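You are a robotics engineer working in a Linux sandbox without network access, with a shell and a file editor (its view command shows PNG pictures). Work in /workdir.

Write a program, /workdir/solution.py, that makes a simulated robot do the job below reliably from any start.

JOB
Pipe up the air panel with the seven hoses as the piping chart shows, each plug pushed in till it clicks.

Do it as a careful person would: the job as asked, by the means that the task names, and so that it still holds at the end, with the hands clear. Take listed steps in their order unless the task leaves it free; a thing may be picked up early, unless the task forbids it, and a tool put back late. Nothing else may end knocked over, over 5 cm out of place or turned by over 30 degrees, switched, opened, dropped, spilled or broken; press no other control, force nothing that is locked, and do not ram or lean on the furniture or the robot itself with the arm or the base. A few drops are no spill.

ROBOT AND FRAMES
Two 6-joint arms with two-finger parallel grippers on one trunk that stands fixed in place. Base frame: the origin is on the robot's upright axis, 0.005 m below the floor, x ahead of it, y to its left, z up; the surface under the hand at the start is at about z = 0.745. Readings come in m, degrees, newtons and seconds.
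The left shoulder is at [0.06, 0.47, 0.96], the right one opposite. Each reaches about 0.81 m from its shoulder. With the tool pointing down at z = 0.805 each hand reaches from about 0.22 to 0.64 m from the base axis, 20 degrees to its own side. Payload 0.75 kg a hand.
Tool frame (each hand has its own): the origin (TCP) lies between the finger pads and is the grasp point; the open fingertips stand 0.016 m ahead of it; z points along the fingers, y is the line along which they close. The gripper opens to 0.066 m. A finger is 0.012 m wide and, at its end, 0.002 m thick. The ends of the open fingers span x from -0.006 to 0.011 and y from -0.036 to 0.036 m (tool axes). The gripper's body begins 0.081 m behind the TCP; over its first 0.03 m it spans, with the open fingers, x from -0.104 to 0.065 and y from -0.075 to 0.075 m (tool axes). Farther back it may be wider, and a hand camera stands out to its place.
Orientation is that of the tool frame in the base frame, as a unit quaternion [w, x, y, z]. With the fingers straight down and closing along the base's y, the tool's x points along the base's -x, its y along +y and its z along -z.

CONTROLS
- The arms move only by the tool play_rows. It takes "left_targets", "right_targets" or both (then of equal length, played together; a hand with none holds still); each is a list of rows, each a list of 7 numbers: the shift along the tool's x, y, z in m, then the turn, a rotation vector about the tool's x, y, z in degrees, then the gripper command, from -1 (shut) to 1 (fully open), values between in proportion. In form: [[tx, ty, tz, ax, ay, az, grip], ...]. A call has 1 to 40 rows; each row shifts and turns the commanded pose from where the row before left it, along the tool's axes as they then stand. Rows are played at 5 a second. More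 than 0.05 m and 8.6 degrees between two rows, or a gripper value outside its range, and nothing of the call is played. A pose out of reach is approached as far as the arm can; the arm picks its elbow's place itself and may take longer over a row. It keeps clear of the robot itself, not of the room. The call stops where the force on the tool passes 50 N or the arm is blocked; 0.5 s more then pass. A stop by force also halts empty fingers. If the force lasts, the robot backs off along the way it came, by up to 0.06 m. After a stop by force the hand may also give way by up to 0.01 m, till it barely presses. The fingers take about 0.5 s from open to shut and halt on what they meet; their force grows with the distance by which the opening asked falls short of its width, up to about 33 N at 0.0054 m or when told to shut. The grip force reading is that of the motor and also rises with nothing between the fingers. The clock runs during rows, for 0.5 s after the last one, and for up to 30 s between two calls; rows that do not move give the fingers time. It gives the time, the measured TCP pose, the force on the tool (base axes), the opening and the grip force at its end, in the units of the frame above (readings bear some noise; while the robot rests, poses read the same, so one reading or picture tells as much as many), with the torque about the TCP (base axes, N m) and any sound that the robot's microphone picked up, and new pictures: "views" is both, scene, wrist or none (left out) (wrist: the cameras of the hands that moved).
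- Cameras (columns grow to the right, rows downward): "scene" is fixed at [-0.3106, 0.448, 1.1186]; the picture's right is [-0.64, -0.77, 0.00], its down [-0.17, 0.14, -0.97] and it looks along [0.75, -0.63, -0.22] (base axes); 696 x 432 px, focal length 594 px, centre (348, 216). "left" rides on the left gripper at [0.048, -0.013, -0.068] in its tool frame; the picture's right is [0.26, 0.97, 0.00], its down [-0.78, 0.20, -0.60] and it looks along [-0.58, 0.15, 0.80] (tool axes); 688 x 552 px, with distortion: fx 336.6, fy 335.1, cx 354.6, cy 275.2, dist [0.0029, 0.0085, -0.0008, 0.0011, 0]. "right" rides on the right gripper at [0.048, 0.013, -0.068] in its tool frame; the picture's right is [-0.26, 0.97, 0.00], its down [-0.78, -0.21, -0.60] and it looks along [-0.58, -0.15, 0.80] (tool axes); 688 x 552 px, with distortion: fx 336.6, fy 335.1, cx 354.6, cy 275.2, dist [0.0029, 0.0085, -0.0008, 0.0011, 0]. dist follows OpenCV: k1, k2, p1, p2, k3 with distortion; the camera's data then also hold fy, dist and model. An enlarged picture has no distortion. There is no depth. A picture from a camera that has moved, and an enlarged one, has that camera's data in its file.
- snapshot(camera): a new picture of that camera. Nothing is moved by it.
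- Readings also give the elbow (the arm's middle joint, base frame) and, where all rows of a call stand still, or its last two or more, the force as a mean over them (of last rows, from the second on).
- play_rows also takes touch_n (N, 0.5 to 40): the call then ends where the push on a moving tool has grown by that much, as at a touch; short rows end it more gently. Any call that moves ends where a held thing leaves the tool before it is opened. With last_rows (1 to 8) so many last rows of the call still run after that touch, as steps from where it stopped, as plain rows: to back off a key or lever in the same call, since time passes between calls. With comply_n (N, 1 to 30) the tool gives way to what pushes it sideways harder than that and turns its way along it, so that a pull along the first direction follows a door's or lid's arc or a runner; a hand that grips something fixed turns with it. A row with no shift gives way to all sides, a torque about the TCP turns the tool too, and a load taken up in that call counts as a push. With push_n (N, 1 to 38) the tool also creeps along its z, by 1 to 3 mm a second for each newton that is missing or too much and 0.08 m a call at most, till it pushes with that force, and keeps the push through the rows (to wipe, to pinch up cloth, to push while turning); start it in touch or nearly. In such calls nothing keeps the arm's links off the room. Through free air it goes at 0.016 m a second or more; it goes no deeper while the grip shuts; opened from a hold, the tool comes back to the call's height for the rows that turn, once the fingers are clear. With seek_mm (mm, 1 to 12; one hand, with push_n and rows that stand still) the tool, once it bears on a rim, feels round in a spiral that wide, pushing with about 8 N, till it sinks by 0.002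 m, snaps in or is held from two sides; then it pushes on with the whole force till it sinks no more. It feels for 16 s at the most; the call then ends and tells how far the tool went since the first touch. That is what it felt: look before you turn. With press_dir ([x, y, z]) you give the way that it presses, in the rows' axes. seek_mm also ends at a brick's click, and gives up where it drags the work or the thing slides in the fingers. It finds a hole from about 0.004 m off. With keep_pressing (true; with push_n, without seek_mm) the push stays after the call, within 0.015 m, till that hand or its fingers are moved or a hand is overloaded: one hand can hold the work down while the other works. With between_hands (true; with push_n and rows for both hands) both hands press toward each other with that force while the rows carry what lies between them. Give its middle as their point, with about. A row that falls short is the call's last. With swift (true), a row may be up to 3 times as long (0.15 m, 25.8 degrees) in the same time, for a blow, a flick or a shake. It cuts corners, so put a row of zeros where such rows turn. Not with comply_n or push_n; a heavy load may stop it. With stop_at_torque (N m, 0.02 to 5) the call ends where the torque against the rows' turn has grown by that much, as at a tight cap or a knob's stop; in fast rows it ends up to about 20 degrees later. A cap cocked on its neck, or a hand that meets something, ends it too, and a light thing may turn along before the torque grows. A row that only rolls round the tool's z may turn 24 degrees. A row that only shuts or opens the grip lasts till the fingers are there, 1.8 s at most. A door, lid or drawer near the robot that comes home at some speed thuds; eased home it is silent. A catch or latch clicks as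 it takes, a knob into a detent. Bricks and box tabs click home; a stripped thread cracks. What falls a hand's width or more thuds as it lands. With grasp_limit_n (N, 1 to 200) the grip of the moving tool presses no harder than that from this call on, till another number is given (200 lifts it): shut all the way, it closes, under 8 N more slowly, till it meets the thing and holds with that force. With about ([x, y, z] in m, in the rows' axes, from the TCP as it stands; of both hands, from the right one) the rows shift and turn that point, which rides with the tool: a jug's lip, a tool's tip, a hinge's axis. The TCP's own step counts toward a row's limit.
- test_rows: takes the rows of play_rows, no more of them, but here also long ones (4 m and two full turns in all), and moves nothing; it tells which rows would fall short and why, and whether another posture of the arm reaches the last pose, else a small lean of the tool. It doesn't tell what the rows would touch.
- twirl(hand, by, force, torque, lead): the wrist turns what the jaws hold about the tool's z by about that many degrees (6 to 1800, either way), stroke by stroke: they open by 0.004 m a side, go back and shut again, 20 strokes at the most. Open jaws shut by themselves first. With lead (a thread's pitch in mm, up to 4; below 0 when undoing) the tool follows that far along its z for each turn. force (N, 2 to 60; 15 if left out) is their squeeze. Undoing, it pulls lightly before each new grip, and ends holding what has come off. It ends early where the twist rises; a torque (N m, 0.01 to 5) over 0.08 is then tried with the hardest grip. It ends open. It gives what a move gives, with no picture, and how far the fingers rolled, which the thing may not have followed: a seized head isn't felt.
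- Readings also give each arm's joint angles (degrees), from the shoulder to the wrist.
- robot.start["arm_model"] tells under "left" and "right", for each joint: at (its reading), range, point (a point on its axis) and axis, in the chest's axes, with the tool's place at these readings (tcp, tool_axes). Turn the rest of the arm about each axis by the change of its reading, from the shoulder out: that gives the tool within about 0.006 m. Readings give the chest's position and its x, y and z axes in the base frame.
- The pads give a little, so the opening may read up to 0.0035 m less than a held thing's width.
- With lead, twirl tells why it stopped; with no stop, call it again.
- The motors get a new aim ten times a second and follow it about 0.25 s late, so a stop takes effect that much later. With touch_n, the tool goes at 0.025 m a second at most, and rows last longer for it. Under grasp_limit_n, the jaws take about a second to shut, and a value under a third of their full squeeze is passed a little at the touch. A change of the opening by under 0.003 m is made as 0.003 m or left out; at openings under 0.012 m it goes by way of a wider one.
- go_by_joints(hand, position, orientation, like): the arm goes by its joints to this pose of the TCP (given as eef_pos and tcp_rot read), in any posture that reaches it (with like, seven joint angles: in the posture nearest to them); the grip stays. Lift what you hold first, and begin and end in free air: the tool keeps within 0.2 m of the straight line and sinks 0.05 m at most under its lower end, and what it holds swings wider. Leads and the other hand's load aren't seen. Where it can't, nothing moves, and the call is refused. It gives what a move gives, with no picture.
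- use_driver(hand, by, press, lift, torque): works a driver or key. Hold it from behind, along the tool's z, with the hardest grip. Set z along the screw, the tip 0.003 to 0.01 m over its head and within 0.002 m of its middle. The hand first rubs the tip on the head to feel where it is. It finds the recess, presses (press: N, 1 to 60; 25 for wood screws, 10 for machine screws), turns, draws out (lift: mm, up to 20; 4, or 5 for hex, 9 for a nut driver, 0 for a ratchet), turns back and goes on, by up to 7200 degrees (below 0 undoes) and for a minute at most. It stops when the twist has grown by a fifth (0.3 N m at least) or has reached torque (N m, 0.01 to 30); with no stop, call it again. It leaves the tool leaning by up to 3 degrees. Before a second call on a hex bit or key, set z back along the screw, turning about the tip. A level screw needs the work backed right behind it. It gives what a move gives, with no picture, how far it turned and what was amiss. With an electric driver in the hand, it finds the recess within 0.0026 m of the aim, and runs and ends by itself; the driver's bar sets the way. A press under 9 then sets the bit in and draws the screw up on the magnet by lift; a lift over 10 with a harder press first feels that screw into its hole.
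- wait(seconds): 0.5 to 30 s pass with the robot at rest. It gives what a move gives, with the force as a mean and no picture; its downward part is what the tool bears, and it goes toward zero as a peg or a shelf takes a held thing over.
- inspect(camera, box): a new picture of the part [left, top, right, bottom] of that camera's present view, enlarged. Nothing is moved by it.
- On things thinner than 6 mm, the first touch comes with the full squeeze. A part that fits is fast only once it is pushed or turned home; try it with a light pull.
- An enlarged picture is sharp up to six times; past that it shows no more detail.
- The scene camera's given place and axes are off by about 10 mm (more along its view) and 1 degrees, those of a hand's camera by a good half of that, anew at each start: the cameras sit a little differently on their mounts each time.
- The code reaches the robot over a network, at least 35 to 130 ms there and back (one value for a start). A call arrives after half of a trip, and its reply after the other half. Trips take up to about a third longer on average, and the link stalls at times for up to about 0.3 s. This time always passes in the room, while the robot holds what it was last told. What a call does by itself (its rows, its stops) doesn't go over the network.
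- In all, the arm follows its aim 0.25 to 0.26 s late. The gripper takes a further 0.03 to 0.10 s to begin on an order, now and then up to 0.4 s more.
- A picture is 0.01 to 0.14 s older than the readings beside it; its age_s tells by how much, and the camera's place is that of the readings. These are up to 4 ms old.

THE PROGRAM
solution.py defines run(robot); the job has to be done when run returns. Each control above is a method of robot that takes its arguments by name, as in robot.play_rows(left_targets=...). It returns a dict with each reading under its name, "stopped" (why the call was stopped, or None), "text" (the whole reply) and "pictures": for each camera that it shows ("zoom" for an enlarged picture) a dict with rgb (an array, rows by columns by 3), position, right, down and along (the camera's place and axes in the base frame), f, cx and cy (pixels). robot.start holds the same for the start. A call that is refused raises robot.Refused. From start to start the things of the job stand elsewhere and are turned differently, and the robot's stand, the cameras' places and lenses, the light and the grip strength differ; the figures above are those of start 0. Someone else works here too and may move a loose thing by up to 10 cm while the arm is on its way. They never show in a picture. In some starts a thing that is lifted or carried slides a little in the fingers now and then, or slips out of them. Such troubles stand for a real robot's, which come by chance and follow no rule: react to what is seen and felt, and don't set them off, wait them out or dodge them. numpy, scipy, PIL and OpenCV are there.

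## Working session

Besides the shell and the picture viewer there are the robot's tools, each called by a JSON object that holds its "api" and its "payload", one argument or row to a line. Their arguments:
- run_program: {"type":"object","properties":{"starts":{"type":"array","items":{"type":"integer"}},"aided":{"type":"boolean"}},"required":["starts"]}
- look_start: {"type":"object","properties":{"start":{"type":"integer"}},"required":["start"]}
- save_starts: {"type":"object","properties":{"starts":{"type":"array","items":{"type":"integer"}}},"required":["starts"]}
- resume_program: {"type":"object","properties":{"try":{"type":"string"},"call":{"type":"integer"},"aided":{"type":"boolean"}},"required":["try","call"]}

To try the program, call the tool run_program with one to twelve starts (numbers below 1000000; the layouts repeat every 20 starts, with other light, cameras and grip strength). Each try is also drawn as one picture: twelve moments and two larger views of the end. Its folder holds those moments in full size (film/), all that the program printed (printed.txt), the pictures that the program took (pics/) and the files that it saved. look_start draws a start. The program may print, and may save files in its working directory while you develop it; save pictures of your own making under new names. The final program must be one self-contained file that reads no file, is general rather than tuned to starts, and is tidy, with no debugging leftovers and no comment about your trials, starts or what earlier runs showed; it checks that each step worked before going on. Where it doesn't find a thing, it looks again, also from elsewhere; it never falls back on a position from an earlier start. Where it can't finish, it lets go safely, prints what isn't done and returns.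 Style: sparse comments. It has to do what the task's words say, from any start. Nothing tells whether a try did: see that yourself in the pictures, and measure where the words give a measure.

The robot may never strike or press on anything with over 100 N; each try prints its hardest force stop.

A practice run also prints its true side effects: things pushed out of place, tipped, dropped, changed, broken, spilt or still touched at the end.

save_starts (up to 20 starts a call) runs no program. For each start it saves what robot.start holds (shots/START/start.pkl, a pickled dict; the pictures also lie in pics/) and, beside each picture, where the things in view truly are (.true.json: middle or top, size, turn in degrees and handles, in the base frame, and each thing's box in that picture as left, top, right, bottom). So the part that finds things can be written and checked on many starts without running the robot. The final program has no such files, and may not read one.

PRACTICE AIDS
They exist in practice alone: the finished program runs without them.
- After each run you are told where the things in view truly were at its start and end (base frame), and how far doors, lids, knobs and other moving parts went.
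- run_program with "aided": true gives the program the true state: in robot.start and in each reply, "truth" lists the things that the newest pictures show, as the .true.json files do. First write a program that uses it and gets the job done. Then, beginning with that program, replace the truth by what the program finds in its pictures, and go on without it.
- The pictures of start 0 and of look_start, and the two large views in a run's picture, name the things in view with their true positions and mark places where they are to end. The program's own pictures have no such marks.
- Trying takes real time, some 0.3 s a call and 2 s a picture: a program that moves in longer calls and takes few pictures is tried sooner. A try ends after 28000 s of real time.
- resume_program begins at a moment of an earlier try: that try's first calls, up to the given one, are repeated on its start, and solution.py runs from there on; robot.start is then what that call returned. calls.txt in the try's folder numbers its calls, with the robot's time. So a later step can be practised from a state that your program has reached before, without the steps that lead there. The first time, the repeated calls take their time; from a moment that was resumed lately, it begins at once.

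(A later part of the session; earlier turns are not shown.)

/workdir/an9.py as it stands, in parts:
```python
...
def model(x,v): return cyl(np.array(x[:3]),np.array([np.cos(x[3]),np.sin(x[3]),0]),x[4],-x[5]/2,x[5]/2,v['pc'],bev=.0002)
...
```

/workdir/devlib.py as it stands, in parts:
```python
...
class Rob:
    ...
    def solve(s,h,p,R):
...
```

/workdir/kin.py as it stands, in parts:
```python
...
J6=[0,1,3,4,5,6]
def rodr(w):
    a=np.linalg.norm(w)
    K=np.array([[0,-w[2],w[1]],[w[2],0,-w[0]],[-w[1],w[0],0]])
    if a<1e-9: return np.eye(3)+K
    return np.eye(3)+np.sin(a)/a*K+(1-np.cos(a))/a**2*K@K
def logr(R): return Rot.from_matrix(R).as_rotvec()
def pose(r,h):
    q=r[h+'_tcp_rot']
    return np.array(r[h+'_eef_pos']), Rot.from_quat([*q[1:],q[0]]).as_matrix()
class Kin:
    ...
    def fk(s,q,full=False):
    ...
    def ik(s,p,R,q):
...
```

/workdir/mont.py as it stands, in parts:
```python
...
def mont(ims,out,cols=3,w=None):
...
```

View /workdir/tmp/top0.png

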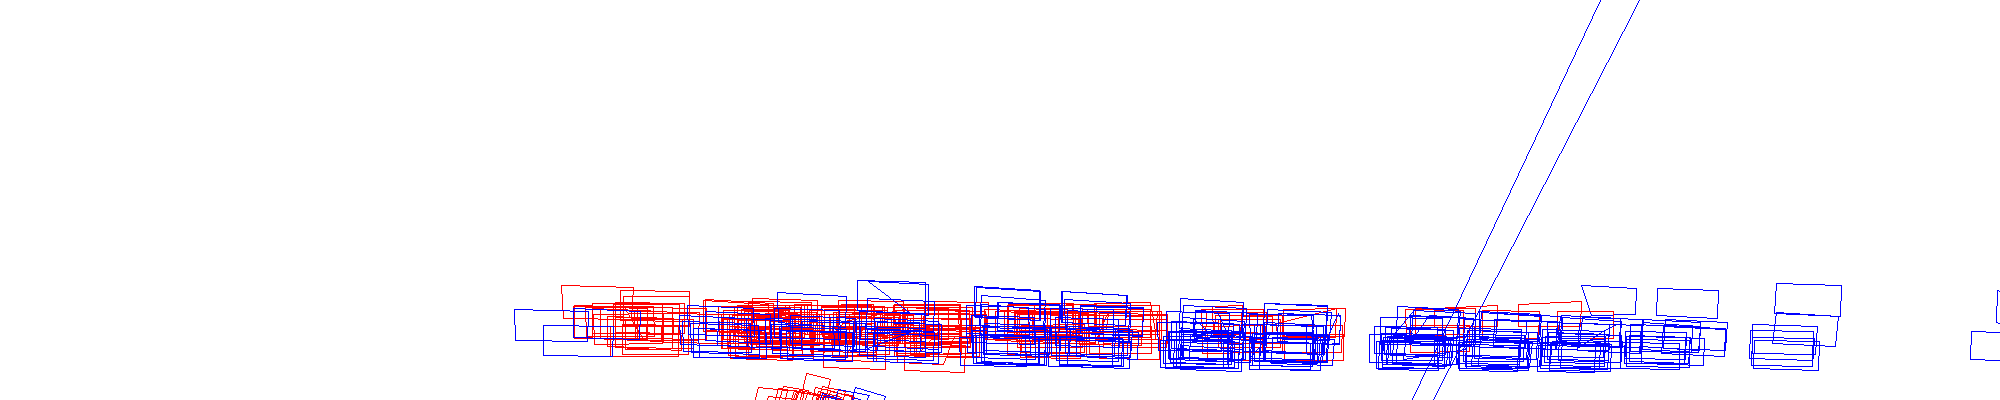

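View /workdir/tmp/top13.png

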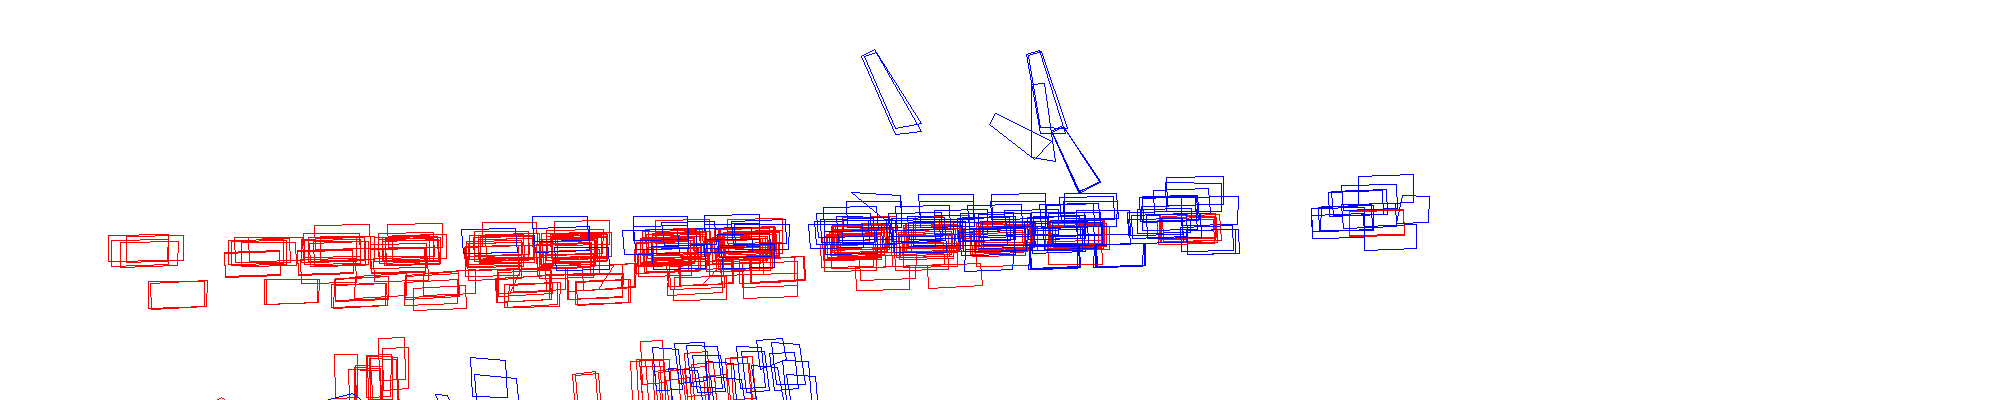

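View /workdir/tmp/a.png

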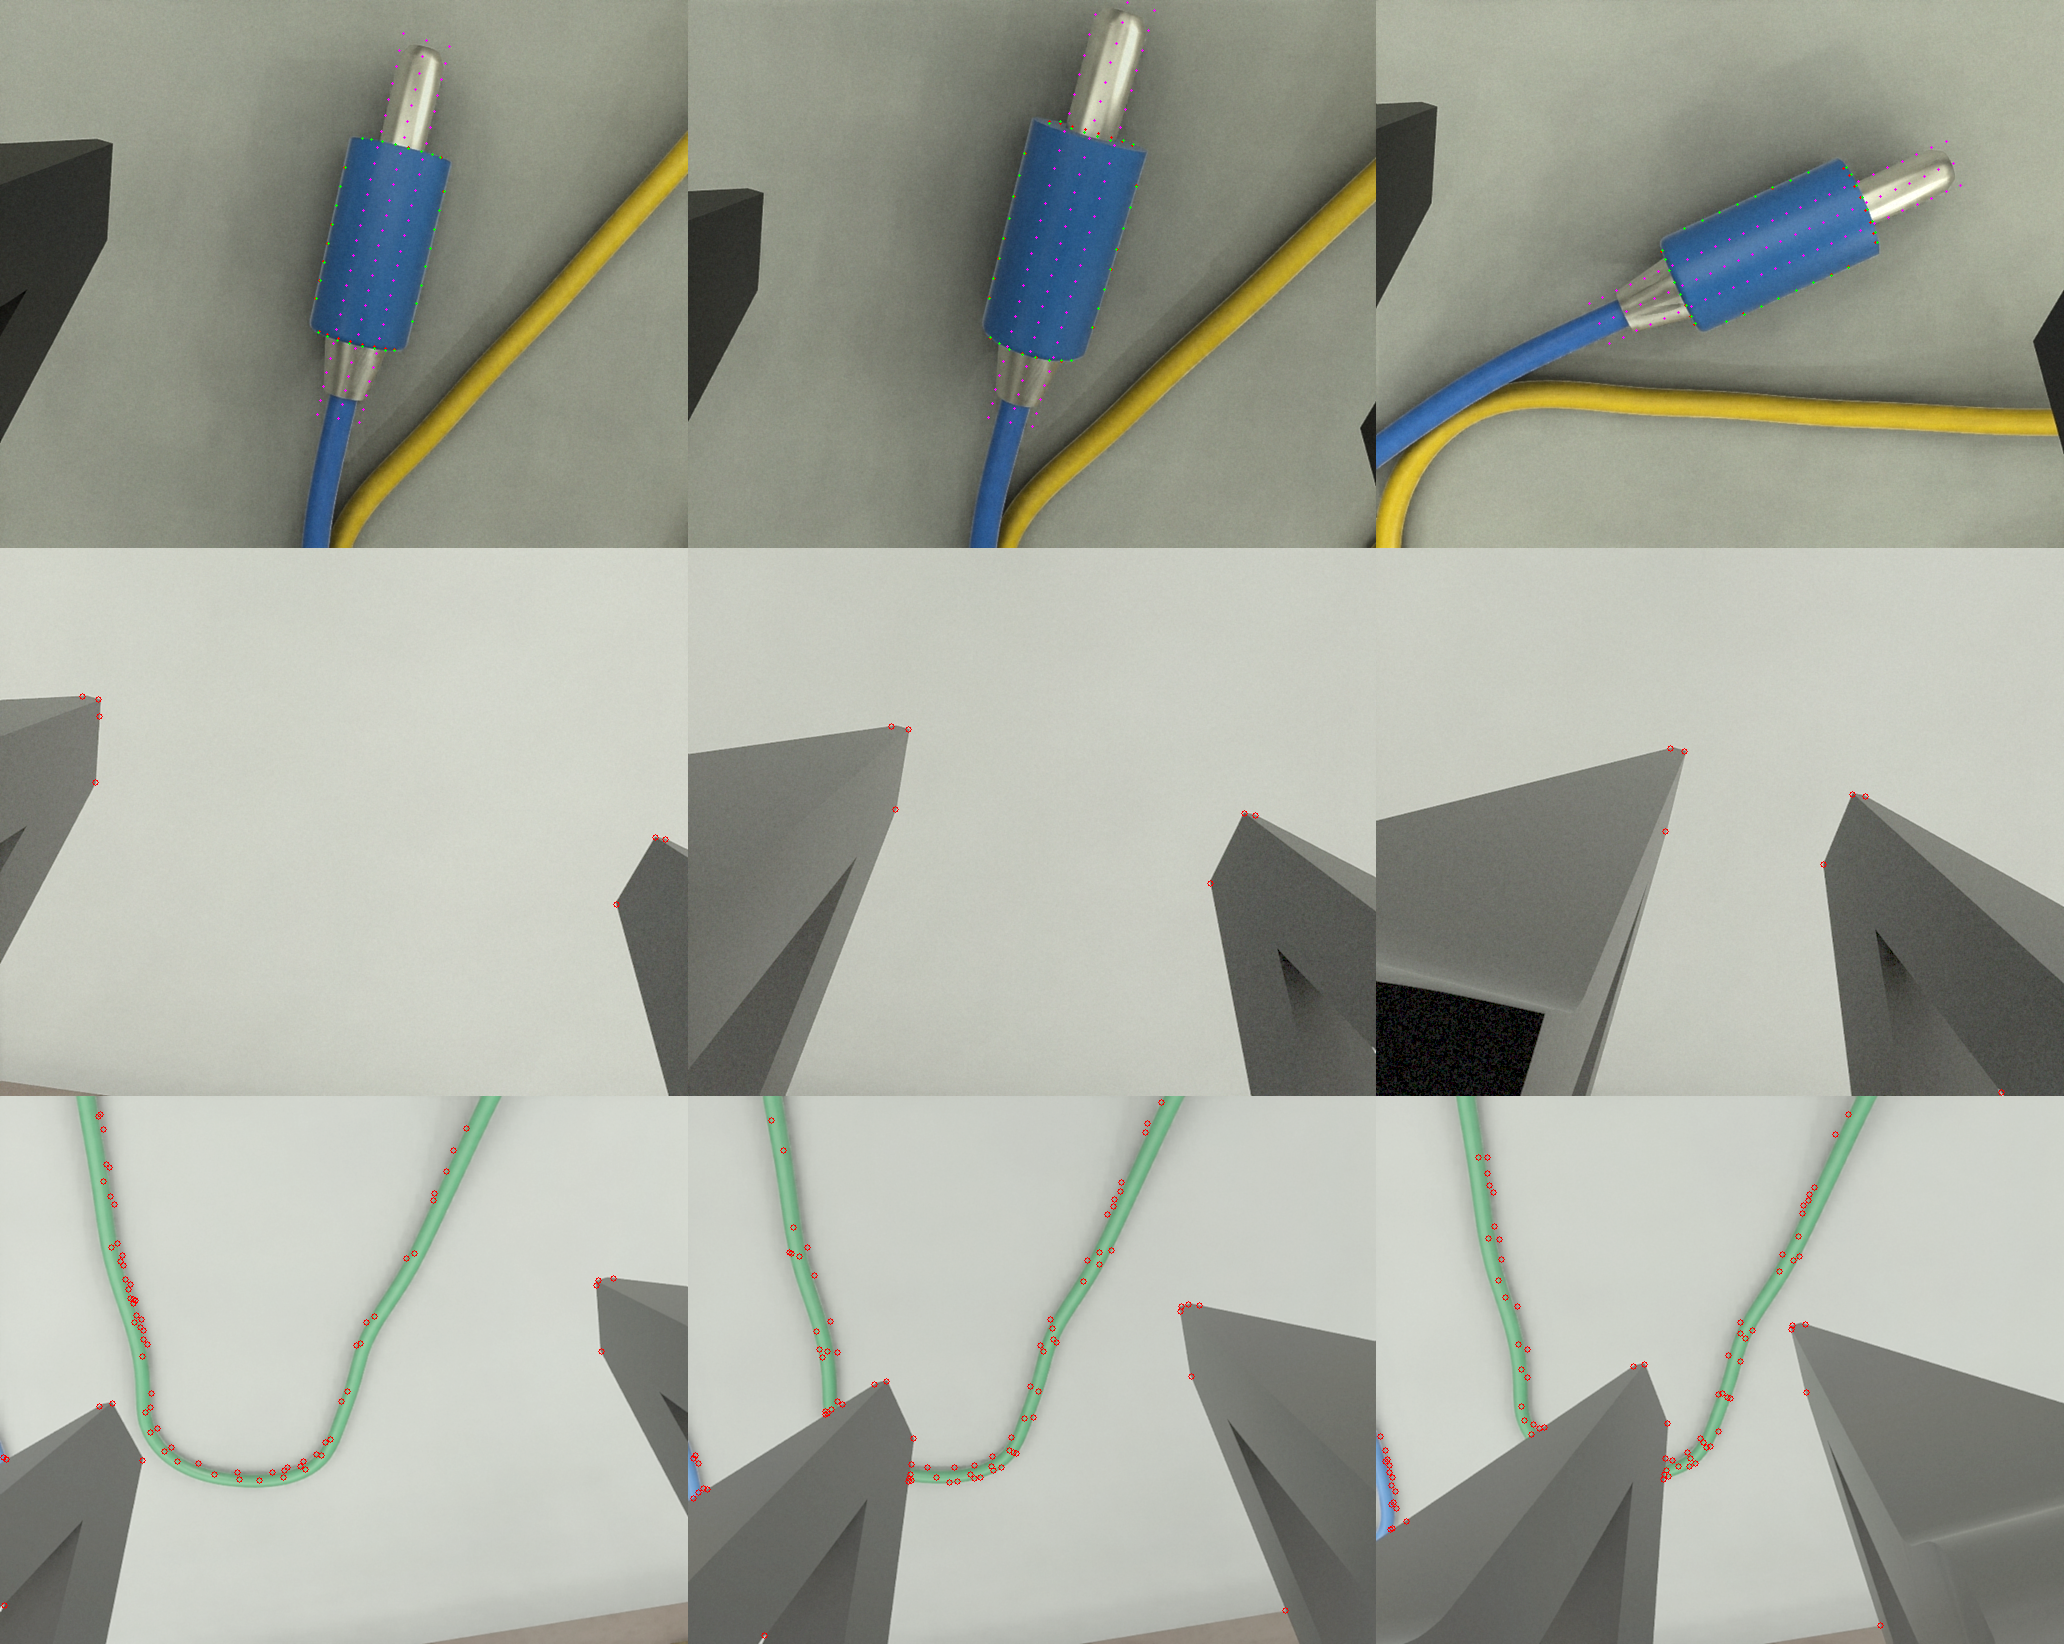

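```bash
cd /workdir && python - <<'E'
import pickle,mont,numpy as np
log=pickle.load(open('runs/005_start0/log.pkl','rb'))
ims=[]
for i,(n,k,r) in enumerate(log):
    for h,p in r['pictures'].items():
        ims.append((i,h,p['rgb'][...,::-1]))
print(len(ims))
sel=[13,17,18,21,22,29]
mont.mont([ims[i][2] for i in sel],'tmp/b.png',3,600)
E
```

```text
118
```

View /workdir/tmp/b.png

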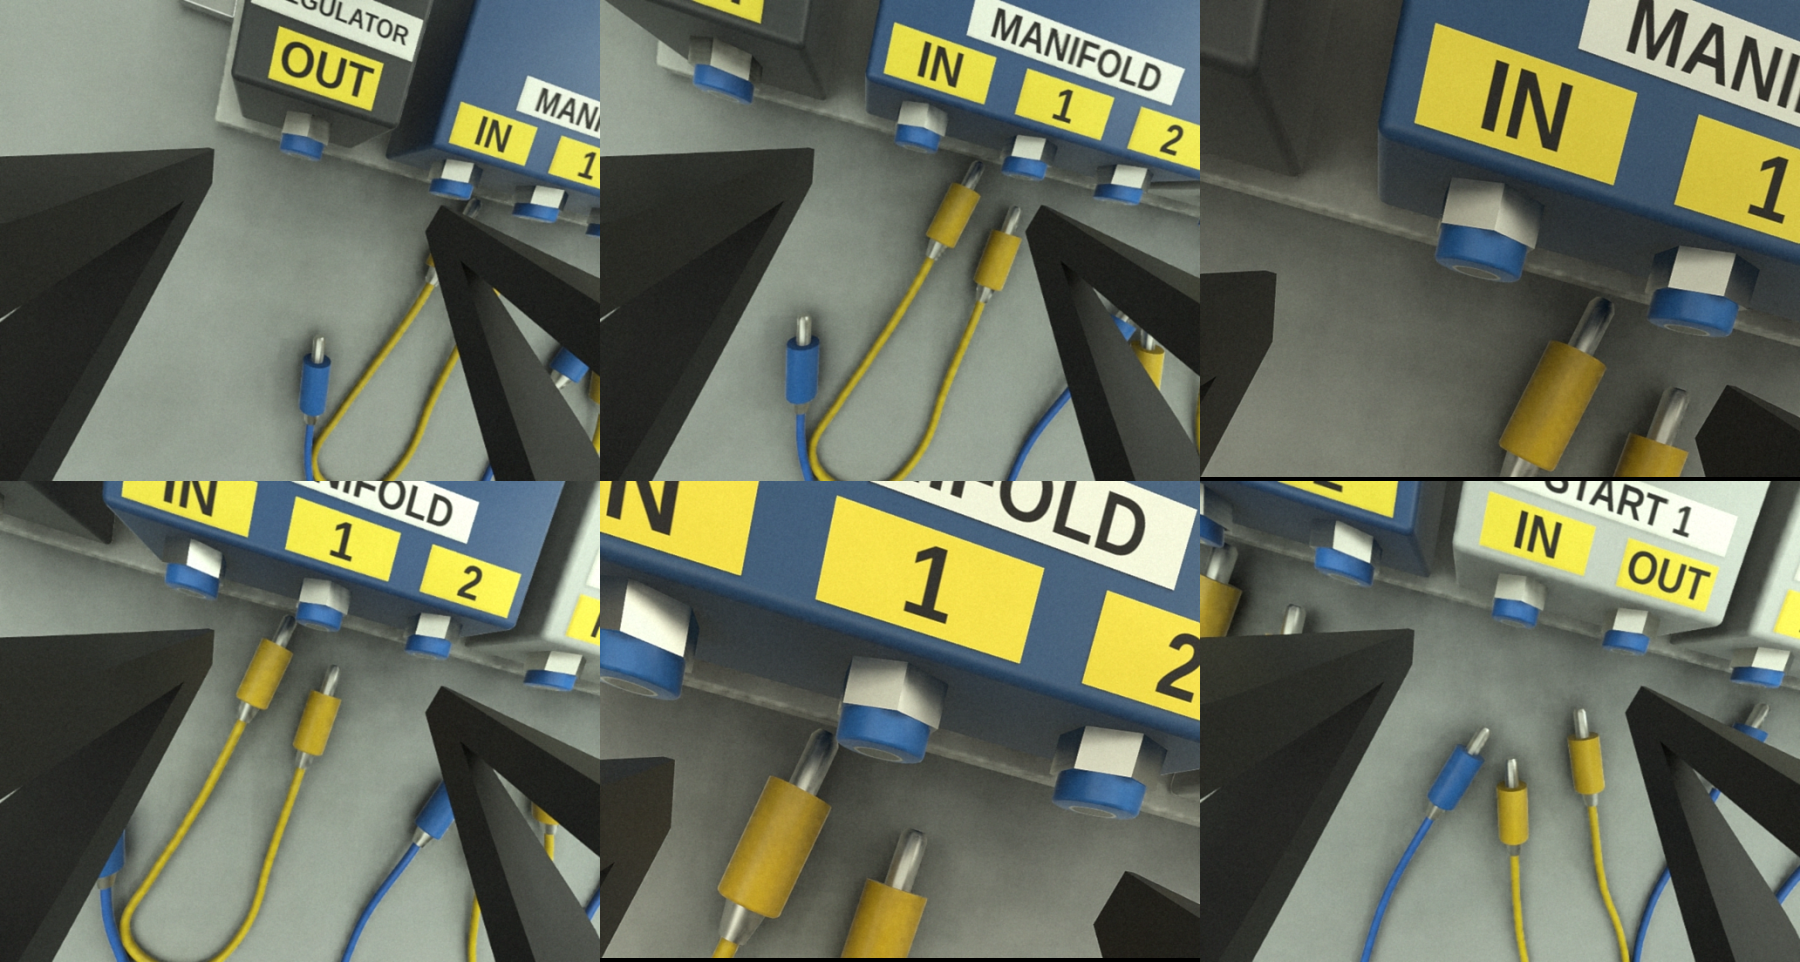

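```bash
cd /workdir && df -h . | tail -1 && cat > an10.py <<'E'
import pickle,numpy as np
from kin import *
np.set_printoptions(suppress=True,linewidth=200,precision=2)
def gtorque(K,q):
    p,R,J,A,Pt=K.fk(q,True)
    ms=[(0.8,1,Pt[1]+.65*(Pt[2]-Pt[1])),(.73,2,Pt[2]+.6*(Pt[4]-Pt[2])),(.8,5,p+R@[-.008,0,-.11])]
    return np.array([sum(A[j]@np.cross(c-Pt[j],[0,0,-9.81*m]) for m,l,c in ms if l>=j) for j in range(6)])
for s in (0,3,10,13):
    log=pickle.load(open(f'runs/004_start{s}/log.pkl','rb'));st=log[0][2]
    if s==0: print(st['arm_model']['left'])
    for h in ('left','right'):
        K=Kin(st,h);p,R=pose(st,h);q=K.ik(p,R,np.radians(st[h+'_joint angles'])[J6]);D=[]
        for n,k,r in log[1:]:
            if h+'_targets' not in k: continue
            for row in k[h+'_targets']:
                p=p+R@row[:3];R=R@rodr(np.radians(row[3:6]))
            qm=K.ik(*pose(r,h),np.radians(r[h+'_joint angles'])[J6]);qc=K.ik(p,R,qm)
            D.append((qc-qm,qm-q,gtorque(K,qm)));q=qm
        D=np.array(D);out=[]
        for j in range(6):
            m=abs(D[:,1,j])>np.radians(1.0);sg=np.sign(D[m,1,j]);t=D[m,2,j];e=np.degrees(D[m,0,j])
            A=np.c_[sg*0+1,t,sg,sg*abs(t)]
            c=np.linalg.solve(A.T@A+np.diag([0,.01,0,.05]),A.T@e);out.append(np.r_[c,np.std(e-A@c),t.mean()])
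        print(s,h,*[o for o in out])
E
python an10.py
```

```text
/dev/vda        252G  2.4G   79G   3% /
{'at': [55.42, 33.17, 0.0, 55.19, -0.07, 93.18, 55.11], 'range': [[-175.0, 175.0], [-104.0, 70.0], [0.0, 0.0], [2.0, 178.0], [-175.0, 175.0], [-105.0, 126.0], [-175.0, 175.0]], 'point': [[0.06, 0.47, -0.048], [0.06, 0.47, 0.0], [0.06, 0.47, 0.0], [0.1814, 0.2938, 0.2185], [0.2949, 0.1292, 0.2243], [0.3516, 0.0469, 0.2271], [0.3502, 0.0493, 0.1224]], 'axis': [[0.0, 0.0, -1.0], [0.8233, 0.5675, 0.0], [0.0, 0.0, 0.0], [0.8233, 0.5675, 0.0], [-0.5673, 0.823, -0.0286], [0.8233, 0.5676, 0.0013], [0.0142, -0.0229, 0.9996]], 'slides': [False, False, False, False, False, False, False], 'tcp': [0.3489, 0.0515, 0.0274], 'tool_axes': [[-0.9999, 0.0043, 0.0135], [0.0046, 0.9997, 0.0228], [-0.0134, 0.0229, -0.9996]]}
0 left [-0.02  0.    0.15  0.    0.13  0.  ] [ 1.72 -0.24  0.97 -0.03  0.23  7.81] [-1.25  0.33  0.07  0.11  0.41  3.55] [-0.42  0.72  0.06  0.03  0.28  0.12] [ 0.03  0.17  0.08 -0.23  0.26  0.09] [ 0.2  -0.8   0.22  0.06  0.22  0.  ]
0 right [0.1  0.   0.16 0.   0.36 0.  ] [ 1.07 -0.23  0.34  0.05  0.21  7.57] [ 0.51 -0.12  0.09  0.09  0.26  3.5 ] [ 0.6  -0.67  0.2  -0.12  0.25  0.14] [-0.42  0.63  0.16 -0.31  0.29  0.08] [-0.15  0.96  0.33 -0.11  0.31  0.  ]
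3 left [-0.05  0.    0.15  0.    0.11  0.  ] [ 2.1  -0.34  1.06 -0.04  0.19  7.86] [-4.9   1.48  2.95 -0.72  0.49  3.55] [-0.63  0.7   0.04  0.62  0.32  0.12] [-0.25 -0.79  0.11 -1.14  0.3   0.09] [ 0.28 -2.37  0.29 -0.26  0.31  0.  ]
3 right [0.   0.   0.26 0.   0.43 0.  ] [-0.41  0.03 -2.58  0.42  1.1   7.54] [-2.37  0.63  2.24 -0.48  0.77  3.5 ] [ 1.14 -2.56  0.09  0.98  1.08  0.14] [-1.05  1.55  0.17 -0.95  1.53  0.08] [-0.77 -6.91  0.36 -0.24  1.53 -0.  ]
10 left [-0.06  0.    0.17  0.    0.12  0.  ] [ 1.09 -0.2   0.69  0.01  0.15  7.83] [-3.06  0.88  1.98 -0.44  0.32  3.55] [-0.56  0.44 -0.01  0.27  0.34  0.12] [ 0.03 -0.85  0.07 -0.55  0.25  0.09] [ 0.05 -0.59  0.18  0.41  0.32  0.  ]
10 right [-0.02  0.    0.3   0.    0.36  0.  ] [-0.15 -0.05 -1.57  0.29  0.73  7.57] [-4.85  1.44  0.64 -0.    0.54  3.5 ] [ 1.02 -2.6   0.11  0.65  0.71  0.14] [-0.88  0.61  0.1  -0.05  0.89  0.08] [-0.43 -3.67  0.27 -0.52  1.07  0.  ]
13 left [0.66 0.   0.51 0.   2.5  0.  ] [11.33 -0.63  0.39 -0.11  4.    7.29] [ 77.64 -19.84  14.85  -3.82   5.68   3.6 ] [  5.02 -23.11  -0.04  -3.53   3.47   0.15] [-19.79  44.19   2.34   2.13   8.     0.03] [ 2.33 33.5   1.49 -1.65  4.87  0.  ]
13 right [0.02 0.   0.11 0.   0.17 0.  ] [ 1.73 -0.24  1.59 -0.11  0.23  7.56] [ 0.8  -0.22 -0.84  0.34  0.51  3.51] [-0.52  0.48  0.18 -0.27  0.24  0.13] [-0.07  0.05  0.07  0.43  0.29  0.09] [0.22 0.75 0.23 0.13 0.27 0.  ]
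```

```bash
cd /workdir && cat > an11.py <<'E'
import pickle,numpy as np,sys
from kin import *
np.set_printoptions(suppress=True,linewidth=200,precision=1)
for s,h in ((3,'right'),(13,'left')):
    log=pickle.load(open(f'runs/004_start{s}/log.pkl','rb'));st=log[0][2]
    K=Kin(st,h);p,R=pose(st,h);t0=0;prev=np.zeros(3)
    for n,k,r in log[1:]:
        dt=r['time_s']-t0;t0=r['time_s']
        if h+'_targets' not in k: continue
        for row in k[h+'_targets']:
            p=p+R@row[:3];R=R@rodr(np.radians(row[3:6]))
        pm,Rm=pose(r,h);w=np.degrees(logr(R@Rm.T))
        if np.linalg.norm(w-prev)>2.0: print(s,h,len(k[h+'_targets']),round(dt,1),(p-pm)*1000,w,r[h+'_joint angles'],r['stopped'],r['text'][:160].replace('\n',' | '))
        prev=w
E
python an11.py
```

```text
3 right 6 1.8 [  5.  -22.2 -36.4] [-4.   2.7 -1.1] [53.4, 47.6, 0.0, 51.2, -21.9, 62.4, -119.8] None time_s: 82.6 | left_eef_pos: [0.4618, 0.1174, 0.8783] | left_tcp_rot: [-0.075, -0.263, 0.958, 0.082] | left_force: [4.1, 2.3, -15.3] | left_mean force: [4.91, 2.62, -15
3 right 4 1.4 [-2.7  3.  11.8] [ 0.8 -0.5  0.5] [46.6, 39.4, 0.0, 75.0, -23.6, 51.4, -120.4] None time_s: 84.0 | left_eef_pos: [0.4469, 0.101, 0.879] | left_tcp_rot: [-0.082, -0.246, 0.963, 0.078] | left_force: [0.3, 0.4, -1.5] | left_mean force: [-0.03, 0.1, -1.97]
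3 right 5 1.6 [-12.5  14.2   0.3] [0.5 0.3 1.9] [56.2, 50.9, 0.0, 40.5, -32.0, 83.2, -136.1] None time_s: 116.3 | left_eef_pos: [0.4528, 0.108, 0.8816] | left_tcp_rot: [-0.083, -0.25, 0.962, 0.077] | left_force: [1.1, 0.9, -1.5] | left_mean force: [1.2, 2.01, -1.15]
3 right 7 2.0 [-1.7  1.3  9.4] [ 0.7 -0.4 -0.2] [41.5, 44.5, 0.0, 60.5, -15.4, 85.3, -127.9] None time_s: 118.3 | left_eef_pos: [0.4489, 0.1027, 0.8815] | left_tcp_rot: [-0.082, -0.244, 0.963, 0.076] | left_force: [1.0, -1.1, -0.2] | left_mean force: [0.85, -1.08, -
3 right 5 1.1 [ 3.4 22.7 -6.1] [ 4.6 -0.9  2.3] [52.9, 45.8, 0.0, 53.6, -12.3, 75.1, 19.4] None time_s: 126.0 | left_eef_pos: [0.4488, 0.1027, 0.8815] | left_tcp_rot: [-0.082, -0.244, 0.963, 0.076] | left_force: [1.5, -1.1, -1.1] | left_moment: [0.02, 0.02, -0.01]
13 left 6 1.8 [ 10.6 -16.9 -95.1] [-0.7  0.8 -2.7] [55.5, 35.4, 0.0, 49.6, -29.4, 89.6, -144.4] None time_s: 20.7 | left_eef_pos: [0.4457, 0.0825, 1.0226] | left_tcp_rot: [-0.145, 0.954, -0.157, 0.213] | left_force: [1.4, 8.9, -0.7] | left_mean force: [0.71, 8.59, 0.44
13 left 6 1.8 [ 26.2   3.4 -83.2] [-0.7 -0.3 -0.5] [42.3, 32.3, 0.0, 58.5, -21.7, 87.9, -156.4] None time_s: 22.5 | left_eef_pos: [0.4907, 0.1778, 0.9919] | left_tcp_rot: [-0.152, 0.968, -0.164, 0.111] | left_force: [3.7, -4.5, 0.7] | left_mean force: [4.73, -4.21, 1.1
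13 left 8 1.6 [-15.4 -77.1 -97.6] [-3.7 -7.3 -1.9] [53.1, 48.3, 0.0, 24.3, -33.1, 106.2, -107.8] None time_s: 29.7 | left_eef_pos: [0.4707, 0.0975, 1.0346] | left_tcp_rot: [-0.117, 0.931, 0.241, 0.246] | left_force: [-2.1, 21.4, 3.3] | left_moment: [-0.96, 0.4, -1.97] | l
13 left 4 0.9 [ -13.7  -85.2 -112.7] [-8.2 -6.7 -8.3] [53.1, 42.6, 0.0, 35.6, -31.0, 95.7, -106.2] None time_s: 30.6 | left_eef_pos: [0.4756, 0.087, 1.0308] | left_tcp_rot: [-0.072, 0.939, 0.214, 0.258] | left_force: [5.6, 10.8, 12.3] | left_moment: [-1.28, 1.33, -1.54] | l
13 left 7 2.0 [  23.6  -45.8 -109.8] [-7.9 -8.3 -4.7] [39.8, 27.2, 0.0, 55.8, -10.8, 105.9, -101.6] None time_s: 32.6 | left_eef_pos: [0.4336, 0.2056, 1.0423] | left_tcp_rot: [-0.114, 0.93, 0.346, 0.039] | left_force: [4.7, -4.1, 1.9] | left_mean force: [4.24, -3.6, 1.56] | 
13 left 6 1.4 [  9.9 -73.4 -90.1] [-11.1  -3.3  -3.8] [42.8, 51.3, 0.0, 15.2, -5.1, 104.0, -161.5] None time_s: 37.2 | left_eef_pos: [0.4966, 0.0891, 1.0244] | left_tcp_rot: [0.006, 0.976, -0.196, 0.092] | left_force: [-2.5, 2.7, -0.4] | left_moment: [0.02, -0.05, -0.03] | 
```

```bash
mkdir -p /workdir/src && cd /workdir && cat > src/a_base.py <<'E'
"""Pipe up the air panel: calibrate on its labels, trace the hoses, push each plug home."""
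import itertools

import cv2
import numpy as np
from scipy import ndimage as ndi
from scipy.optimize import least_squares
from scipy.spatial.transform import Rotation

MM = 0.001
UP = np.array([0.0, 0.0, 1.0])
JOINTS = [0, 1, 3, 4, 5, 6]

PORTS = ["REGULATOR OUT", "MANIFOLD IN", "MANIFOLD 1", "MANIFOLD 2", "START 1 IN", "START 1 OUT",
         "START 2 IN", "START 2 OUT", "VALVE P", "VALVE X", "VALVE A", "VALVE B",
         "CYLINDER DOWN", "CYLINDER UP"]
CHART = [("blue", 0, 1), ("blue", 3, 8), ("yellow", 2, 4), ("yellow", 5, 6), ("yellow", 7, 9),
         ("red", 10, 12), ("green", 11, 13)]

# Proportions of the panel and the plugs; their size and place are measured.
# Panel axes: x into the ports, y along the row of labels, z up from the manifold's top.
PORT_Y = np.array([4.4, -52, -89.73, -127.56, -176.87, -214.86, -267.4, -305.56, -365.9,
                   -404.24, -442.51, -480.8, -536.02, -634.72]) * MM
LABEL_Z = np.array([5.7] + [0] * 7 + [1.9] * 4 + [7.8] * 2) * MM
LABEL_SIZE = np.array([12.35, 28.5]) * MM
CORNERS = np.array([[1, 1], [1, -1], [-1, -1], [-1, 1]]) * 0.5
LABELS = np.c_[0 * PORT_Y, PORT_Y, LABEL_Z][:, None] + np.c_[CORNERS * LABEL_SIZE, np.zeros(4)]
MOUTHS = np.c_[np.full(14, -19.9 * MM), PORT_Y, np.full(14, -13.6 * MM)]
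TABLE_Z = -46.1 * MM
SLEEVE_R, SLEEVE_HALF, STEM_END, FERRULE_END = 6.6 * MM, 12.35 * MM, 25 * MM, 20 * MM
FINGER_END = 16 * MM


def rot(w):
    return Rotation.from_rotvec(w).as_matrix()


def rotvec(R):
    return Rotation.from_matrix(R).as_rotvec()


def unit(v):
    return v / (np.linalg.norm(v, axis=-1, keepdims=True) + 1e-12)


def norm(v):
    return np.linalg.norm(v, axis=-1)


def apply(R, v):
    return np.einsum("...ij,...j->...i", R, v)


def wrap(a):
    return (a + np.pi) % (2 * np.pi) - np.pi


def heading(a):
    return np.stack([np.cos(a), np.sin(a), 0 * np.asarray(a)], -1)


def tool_axes(yaw=0.0, pitch=0.0, roll=0.0):
    """Fingers down, leaning by pitch toward the heading yaw and rolled about it (degrees)."""
    angles = np.stack(np.broadcast_arrays(yaw, roll, -np.asarray(pitch)), -1)
    return Rotation.from_euler("ZXY", angles, degrees=True).as_matrix() * [-1, 1, -1]


class Chain:
    """Kinematics of one arm; all methods take batches."""

    def __init__(self, model, chest):
        self.at = np.radians(model["at"])[JOINTS]
        self.range = np.radians(model["range"])[JOINTS]
        self.points = np.array(model["point"])[JOINTS] + chest
        self.axes = unit(np.array(model["axis"])[JOINTS])
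        self.skews = np.cross(np.eye(3), self.axes[:, None])
        self.tcp = np.array(model["tcp"]) + chest
        self.tool = rot(rotvec(np.array(model["tool_axes"]).T))
        self.shoulder = self.points[1]

    def frames(self, q):
        turn = (np.asarray(q) - self.at)[..., None, None]
        steps = np.eye(3) + np.sin(turn) * self.skews + (1 - np.cos(turn)) * (self.skews @ self.skews)
        R, t = np.eye(3), np.zeros(3)
        axes, points = np.zeros((2,) + turn.shape[:-2] + (3,))
        for i in range(6):
            axes[..., i, :], points[..., i, :] = R @ self.axes[i], R @ self.points[i] + t
            R = R @ steps[..., i, :, :]
            t = points[..., i, :] - R @ self.points[i]
        return R @ self.tcp + t, R @ self.tool, axes, points

    def fk(self, q):
        return self.frames(q)[:2]

    def jacobian(self, q):
        p, R, axes, points = self.frames(q)
        return p, R, np.swapaxes(np.concatenate([np.cross(axes, p[..., None, :] - points), axes], -1), -1, -2)

    def ik(self, p, R, q):
        for _ in range(40):
            p1, R1, J = self.jacobian(q)
            e = np.concatenate([p - p1, rotvec(R @ np.swapaxes(R1, -1, -2))], -1)
            if np.abs(e).max() < 1e-6:
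                break
            Jt = np.swapaxes(J, -1, -2)
            d = np.linalg.solve(Jt @ J + 2e-5 * np.eye(6), Jt @ e[..., None])[..., 0]
            q = q + d * 0.4 / np.maximum(0.4, np.abs(d).max(-1, keepdims=True))
        return q, np.abs(e).max(-1) < 1e-4

    def solve(self, p, R):
        """Elbow-up posture for a pose, and how far it is from trouble (radians; < 0: unusable)."""
        p, R = np.asarray(p, float), np.asarray(R)
        out = p - 0.2 * R[..., 2] - self.shoulder
        bearing = np.arctan2(out[..., 1], out[..., 0])
        roll = wrap(np.arctan2(-R[..., 1, 0], -R[..., 0, 0]) - bearing)
        sign = np.sign(self.axes[0, 2])
        seed = np.stack(np.broadcast_arrays(sign * bearing, 0.3, 1.4, 0.0, 1.2, roll * self.roll_sign()), -1)
        q, ok = self.ik(p, R, seed)
        q = wrap(q)
        room = np.minimum(q - self.range[:, 0], self.range[:, 1] - q).min(-1)
        room = np.minimum.reduce([room, q[..., 2] - 0.45, q[..., 4] - 0.15, 1.5 - np.abs(q[..., 3])])
        return q, np.where(ok, room, -1.0)

    def roll_sign(self):
        return -np.sign(self.axes[5] @ self.tool[:, 2])

    def weight_torque(self, q):
        p, R, axes, points = self.frames(q)
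        upper = 0.35 * points[..., 1, :] + 0.65 * points[..., 2, :]
        fore = 0.4 * points[..., 2, :] + 0.6 * points[..., 4, :]
        torque = 0
        for weight, last, centre in ((7.8, 1, upper), (7.2, 2, fore), (7.8, 5, p + R @ [-0.008, 0, -0.11])):
            moment = np.cross(centre[..., None, :] - points, -weight * UP)
            torque = torque + (axes * moment).sum(-1) * (np.arange(6) <= last)
        return torque


class View:
    """A picture of a hand's camera; place and axes are set from the arm's calibration."""

    def __init__(self, picture, arm):
        self.rgb, self.arm, self.q, self.opening = picture["rgb"], arm, arm.q.copy(), arm.opening
        self.focal = np.array([picture["f"], picture.get("fy", picture["f"])], float)
        self.centre = np.array([picture["cx"], picture["cy"]], float)
        self.dist = np.array(picture.get("dist", np.zeros(5)), float)
        self.size = np.array(self.rgb.shape[1::-1])
        self.ids, self.corners, self.quads = np.zeros(0, int), np.zeros((0, 4, 2)), None
        self.place()

    def place(self):
        self.eye, self.R = self.arm.camera(self.q)

    def pixels(self, local):
        n = local[..., :2] / np.maximum(local[..., 2:], 1e-3)
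        k1, k2, p1, p2, k3 = self.dist
        x, y = n[..., 0], n[..., 1]
        r2 = np.minimum(x * x + y * y, 3.0)
        gain = 1 + r2 * (k1 + r2 * (k2 + r2 * k3))
        bent = np.stack([x * gain + 2 * p1 * x * y + p2 * (r2 + 2 * x * x),
                         y * gain + 2 * p2 * x * y + p1 * (r2 + 2 * y * y)], -1)
        return bent * self.focal + self.centre

    def project(self, points):
        return self.pixels((points - self.eye) @ self.R)

    def normalised(self, uv):
        K = np.array([[self.focal[0], 0, self.centre[0]], [0, self.focal[1], self.centre[1]], [0, 0, 1]])
        uv = np.asarray(uv, float)
        return cv2.undistortPoints(uv.reshape(-1, 1, 2), K, self.dist).reshape(uv.shape)

    def on_level(self, n, z):
        rays = np.concatenate([n, np.ones(n.shape[:-1] + (1,))], -1) @ self.R.T
        return self.eye + rays * ((z - self.eye[2]) / np.minimum(rays[..., 2:], -1e-3))

    def inside(self, uv, margin=3):
        return ((uv > margin) & (uv < self.size - 1 - margin)).all(-1)
E
python - <<'E'
import sys,pickle,time,numpy as np
exec(open('/workdir/src/a_base.py').read())
np.set_printoptions(suppress=True,linewidth=200,precision=2)
s=pickle.load(open('/workdir/shots/0/start.pkl','rb'))
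for h,sg in (('left',1),('right',-1)):
    c=Chain(s['arm_model'][h],np.array(s['chest position']))
    print(c.axes[0],c.roll_sign())
    for p,o in (([.33,.5,1.0],(0,0,0)),([.45,.45,.76],(0,10,0)),([.45,.2,.76],(60,15,0)),([.45,.2,.76],(-120,15,0)),([.56,0,.79],(0,20,-30)),([.56,0,.79],(0,20,30)),([.3,.085,.98],(0,-18,0)),([.3,.085,.98],(0,-18,-15))):
        t=time.time();q,m=c.solve(np.array(p)*[1,sg,1],tool_axes(o[0]*sg,o[1],o[2]*sg));print(h,p,o,np.degrees(q),m,round(time.time()-t,3))
    print(c.weight_torque(q))
print(tool_axes(0,20,0),tool_axes(0,0,20))
E
```

```text
[ 0.  0. -1.] 1.0
left [0.33, 0.5, 1.0] (0, 0, 0) [ -6.35 -15.2  117.76  -0.    77.49  -6.4 ] 0.84674071208679 0.001
left [0.45, 0.45, 0.76] (0, 10, 0) [  3.21  26.   119.3   -1.32  24.76   4.32] 0.28219729656637094 0.001
left [0.45, 0.2, 0.76] (60, 15, 0) [ 40.83  42.6   86.06 -17.89  55.55 111.5 ] 0.4782199704743486 0.001
left [0.45, 0.2, 0.76] (-120, 15, 0) [  28.45   41.34   88.65   19.11   52.01 -103.69] 0.5002247687066927 0.001
left [0.56, 0, 0.79] (0, 20, -30) [41.06 60.6  49.41 12.85 35.86 38.29] 0.16406321331375961 0.001
left [0.56, 0, 0.79] (0, 20, 30) [ 52.6   88.85  -8.05 -30.68 107.55  40.68] -1.0 0.004
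left [0.3, 0.085, 0.98] (0, -18, 0) [51.91 27.29 68.29 14.18 95.6  51.86] 0.5305404476961382 0.001
left [0.3, 0.085, 0.98] (0, -18, -15) [48.06 19.7  81.6  23.57 81.01 41.4 ] 0.7852739011772423 0.001
[ 0.    6.75  3.59 -0.23  0.01  0.02]
[0. 0. 1.] -1.0
right [0.33, 0.5, 1.0] (0, 0, 0) [ -6.31 -15.19 117.75  -0.01  77.48  -6.37] 0.8468117901647565 0.001
right [0.45, 0.45, 0.76] (0, 10, 0) [  3.24  26.02 119.27  -1.33  24.77   4.35] 0.2823497109564034 0.001
right [0.45, 0.2, 0.76] (60, 15, 0) [ 40.85  42.62  86.02 -17.89  55.57 111.51] 0.477842959532746 0.001
right [0.45, 0.2, 0.76] (-120, 15, 0) [  28.48   41.37   88.58   19.1    52.03 -103.66] 0.49960635617481053 0.001
right [0.56, 0, 0.79] (0, 20, -30) [41.08 60.65 49.31 12.82 35.9  38.32] 0.16314388787611156 0.001
right [0.56, 0, 0.79] (0, 20, 30) [ 52.61  88.85  -8.07 -30.68 107.56  40.68] -1.0 0.005
right [0.3, 0.085, 0.98] (0, -18, 0) [51.92 27.33 68.24 14.18 95.61 51.87] 0.5303430889164735 0.001
right [0.3, 0.085, 0.98] (0, -18, -15) [48.07 19.73 81.55 23.56 81.01 41.41] 0.7852745068650915 0.0
[ 0.    6.75  3.59 -0.23  0.01  0.02]
[[-0.94 -0.    0.34]
 [-0.    1.    0.  ]
 [-0.34  0.   -0.94]] [[-1.    0.   -0.  ]
 [-0.    0.94  0.34]
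 [-0.    0.34 -0.94]]
```

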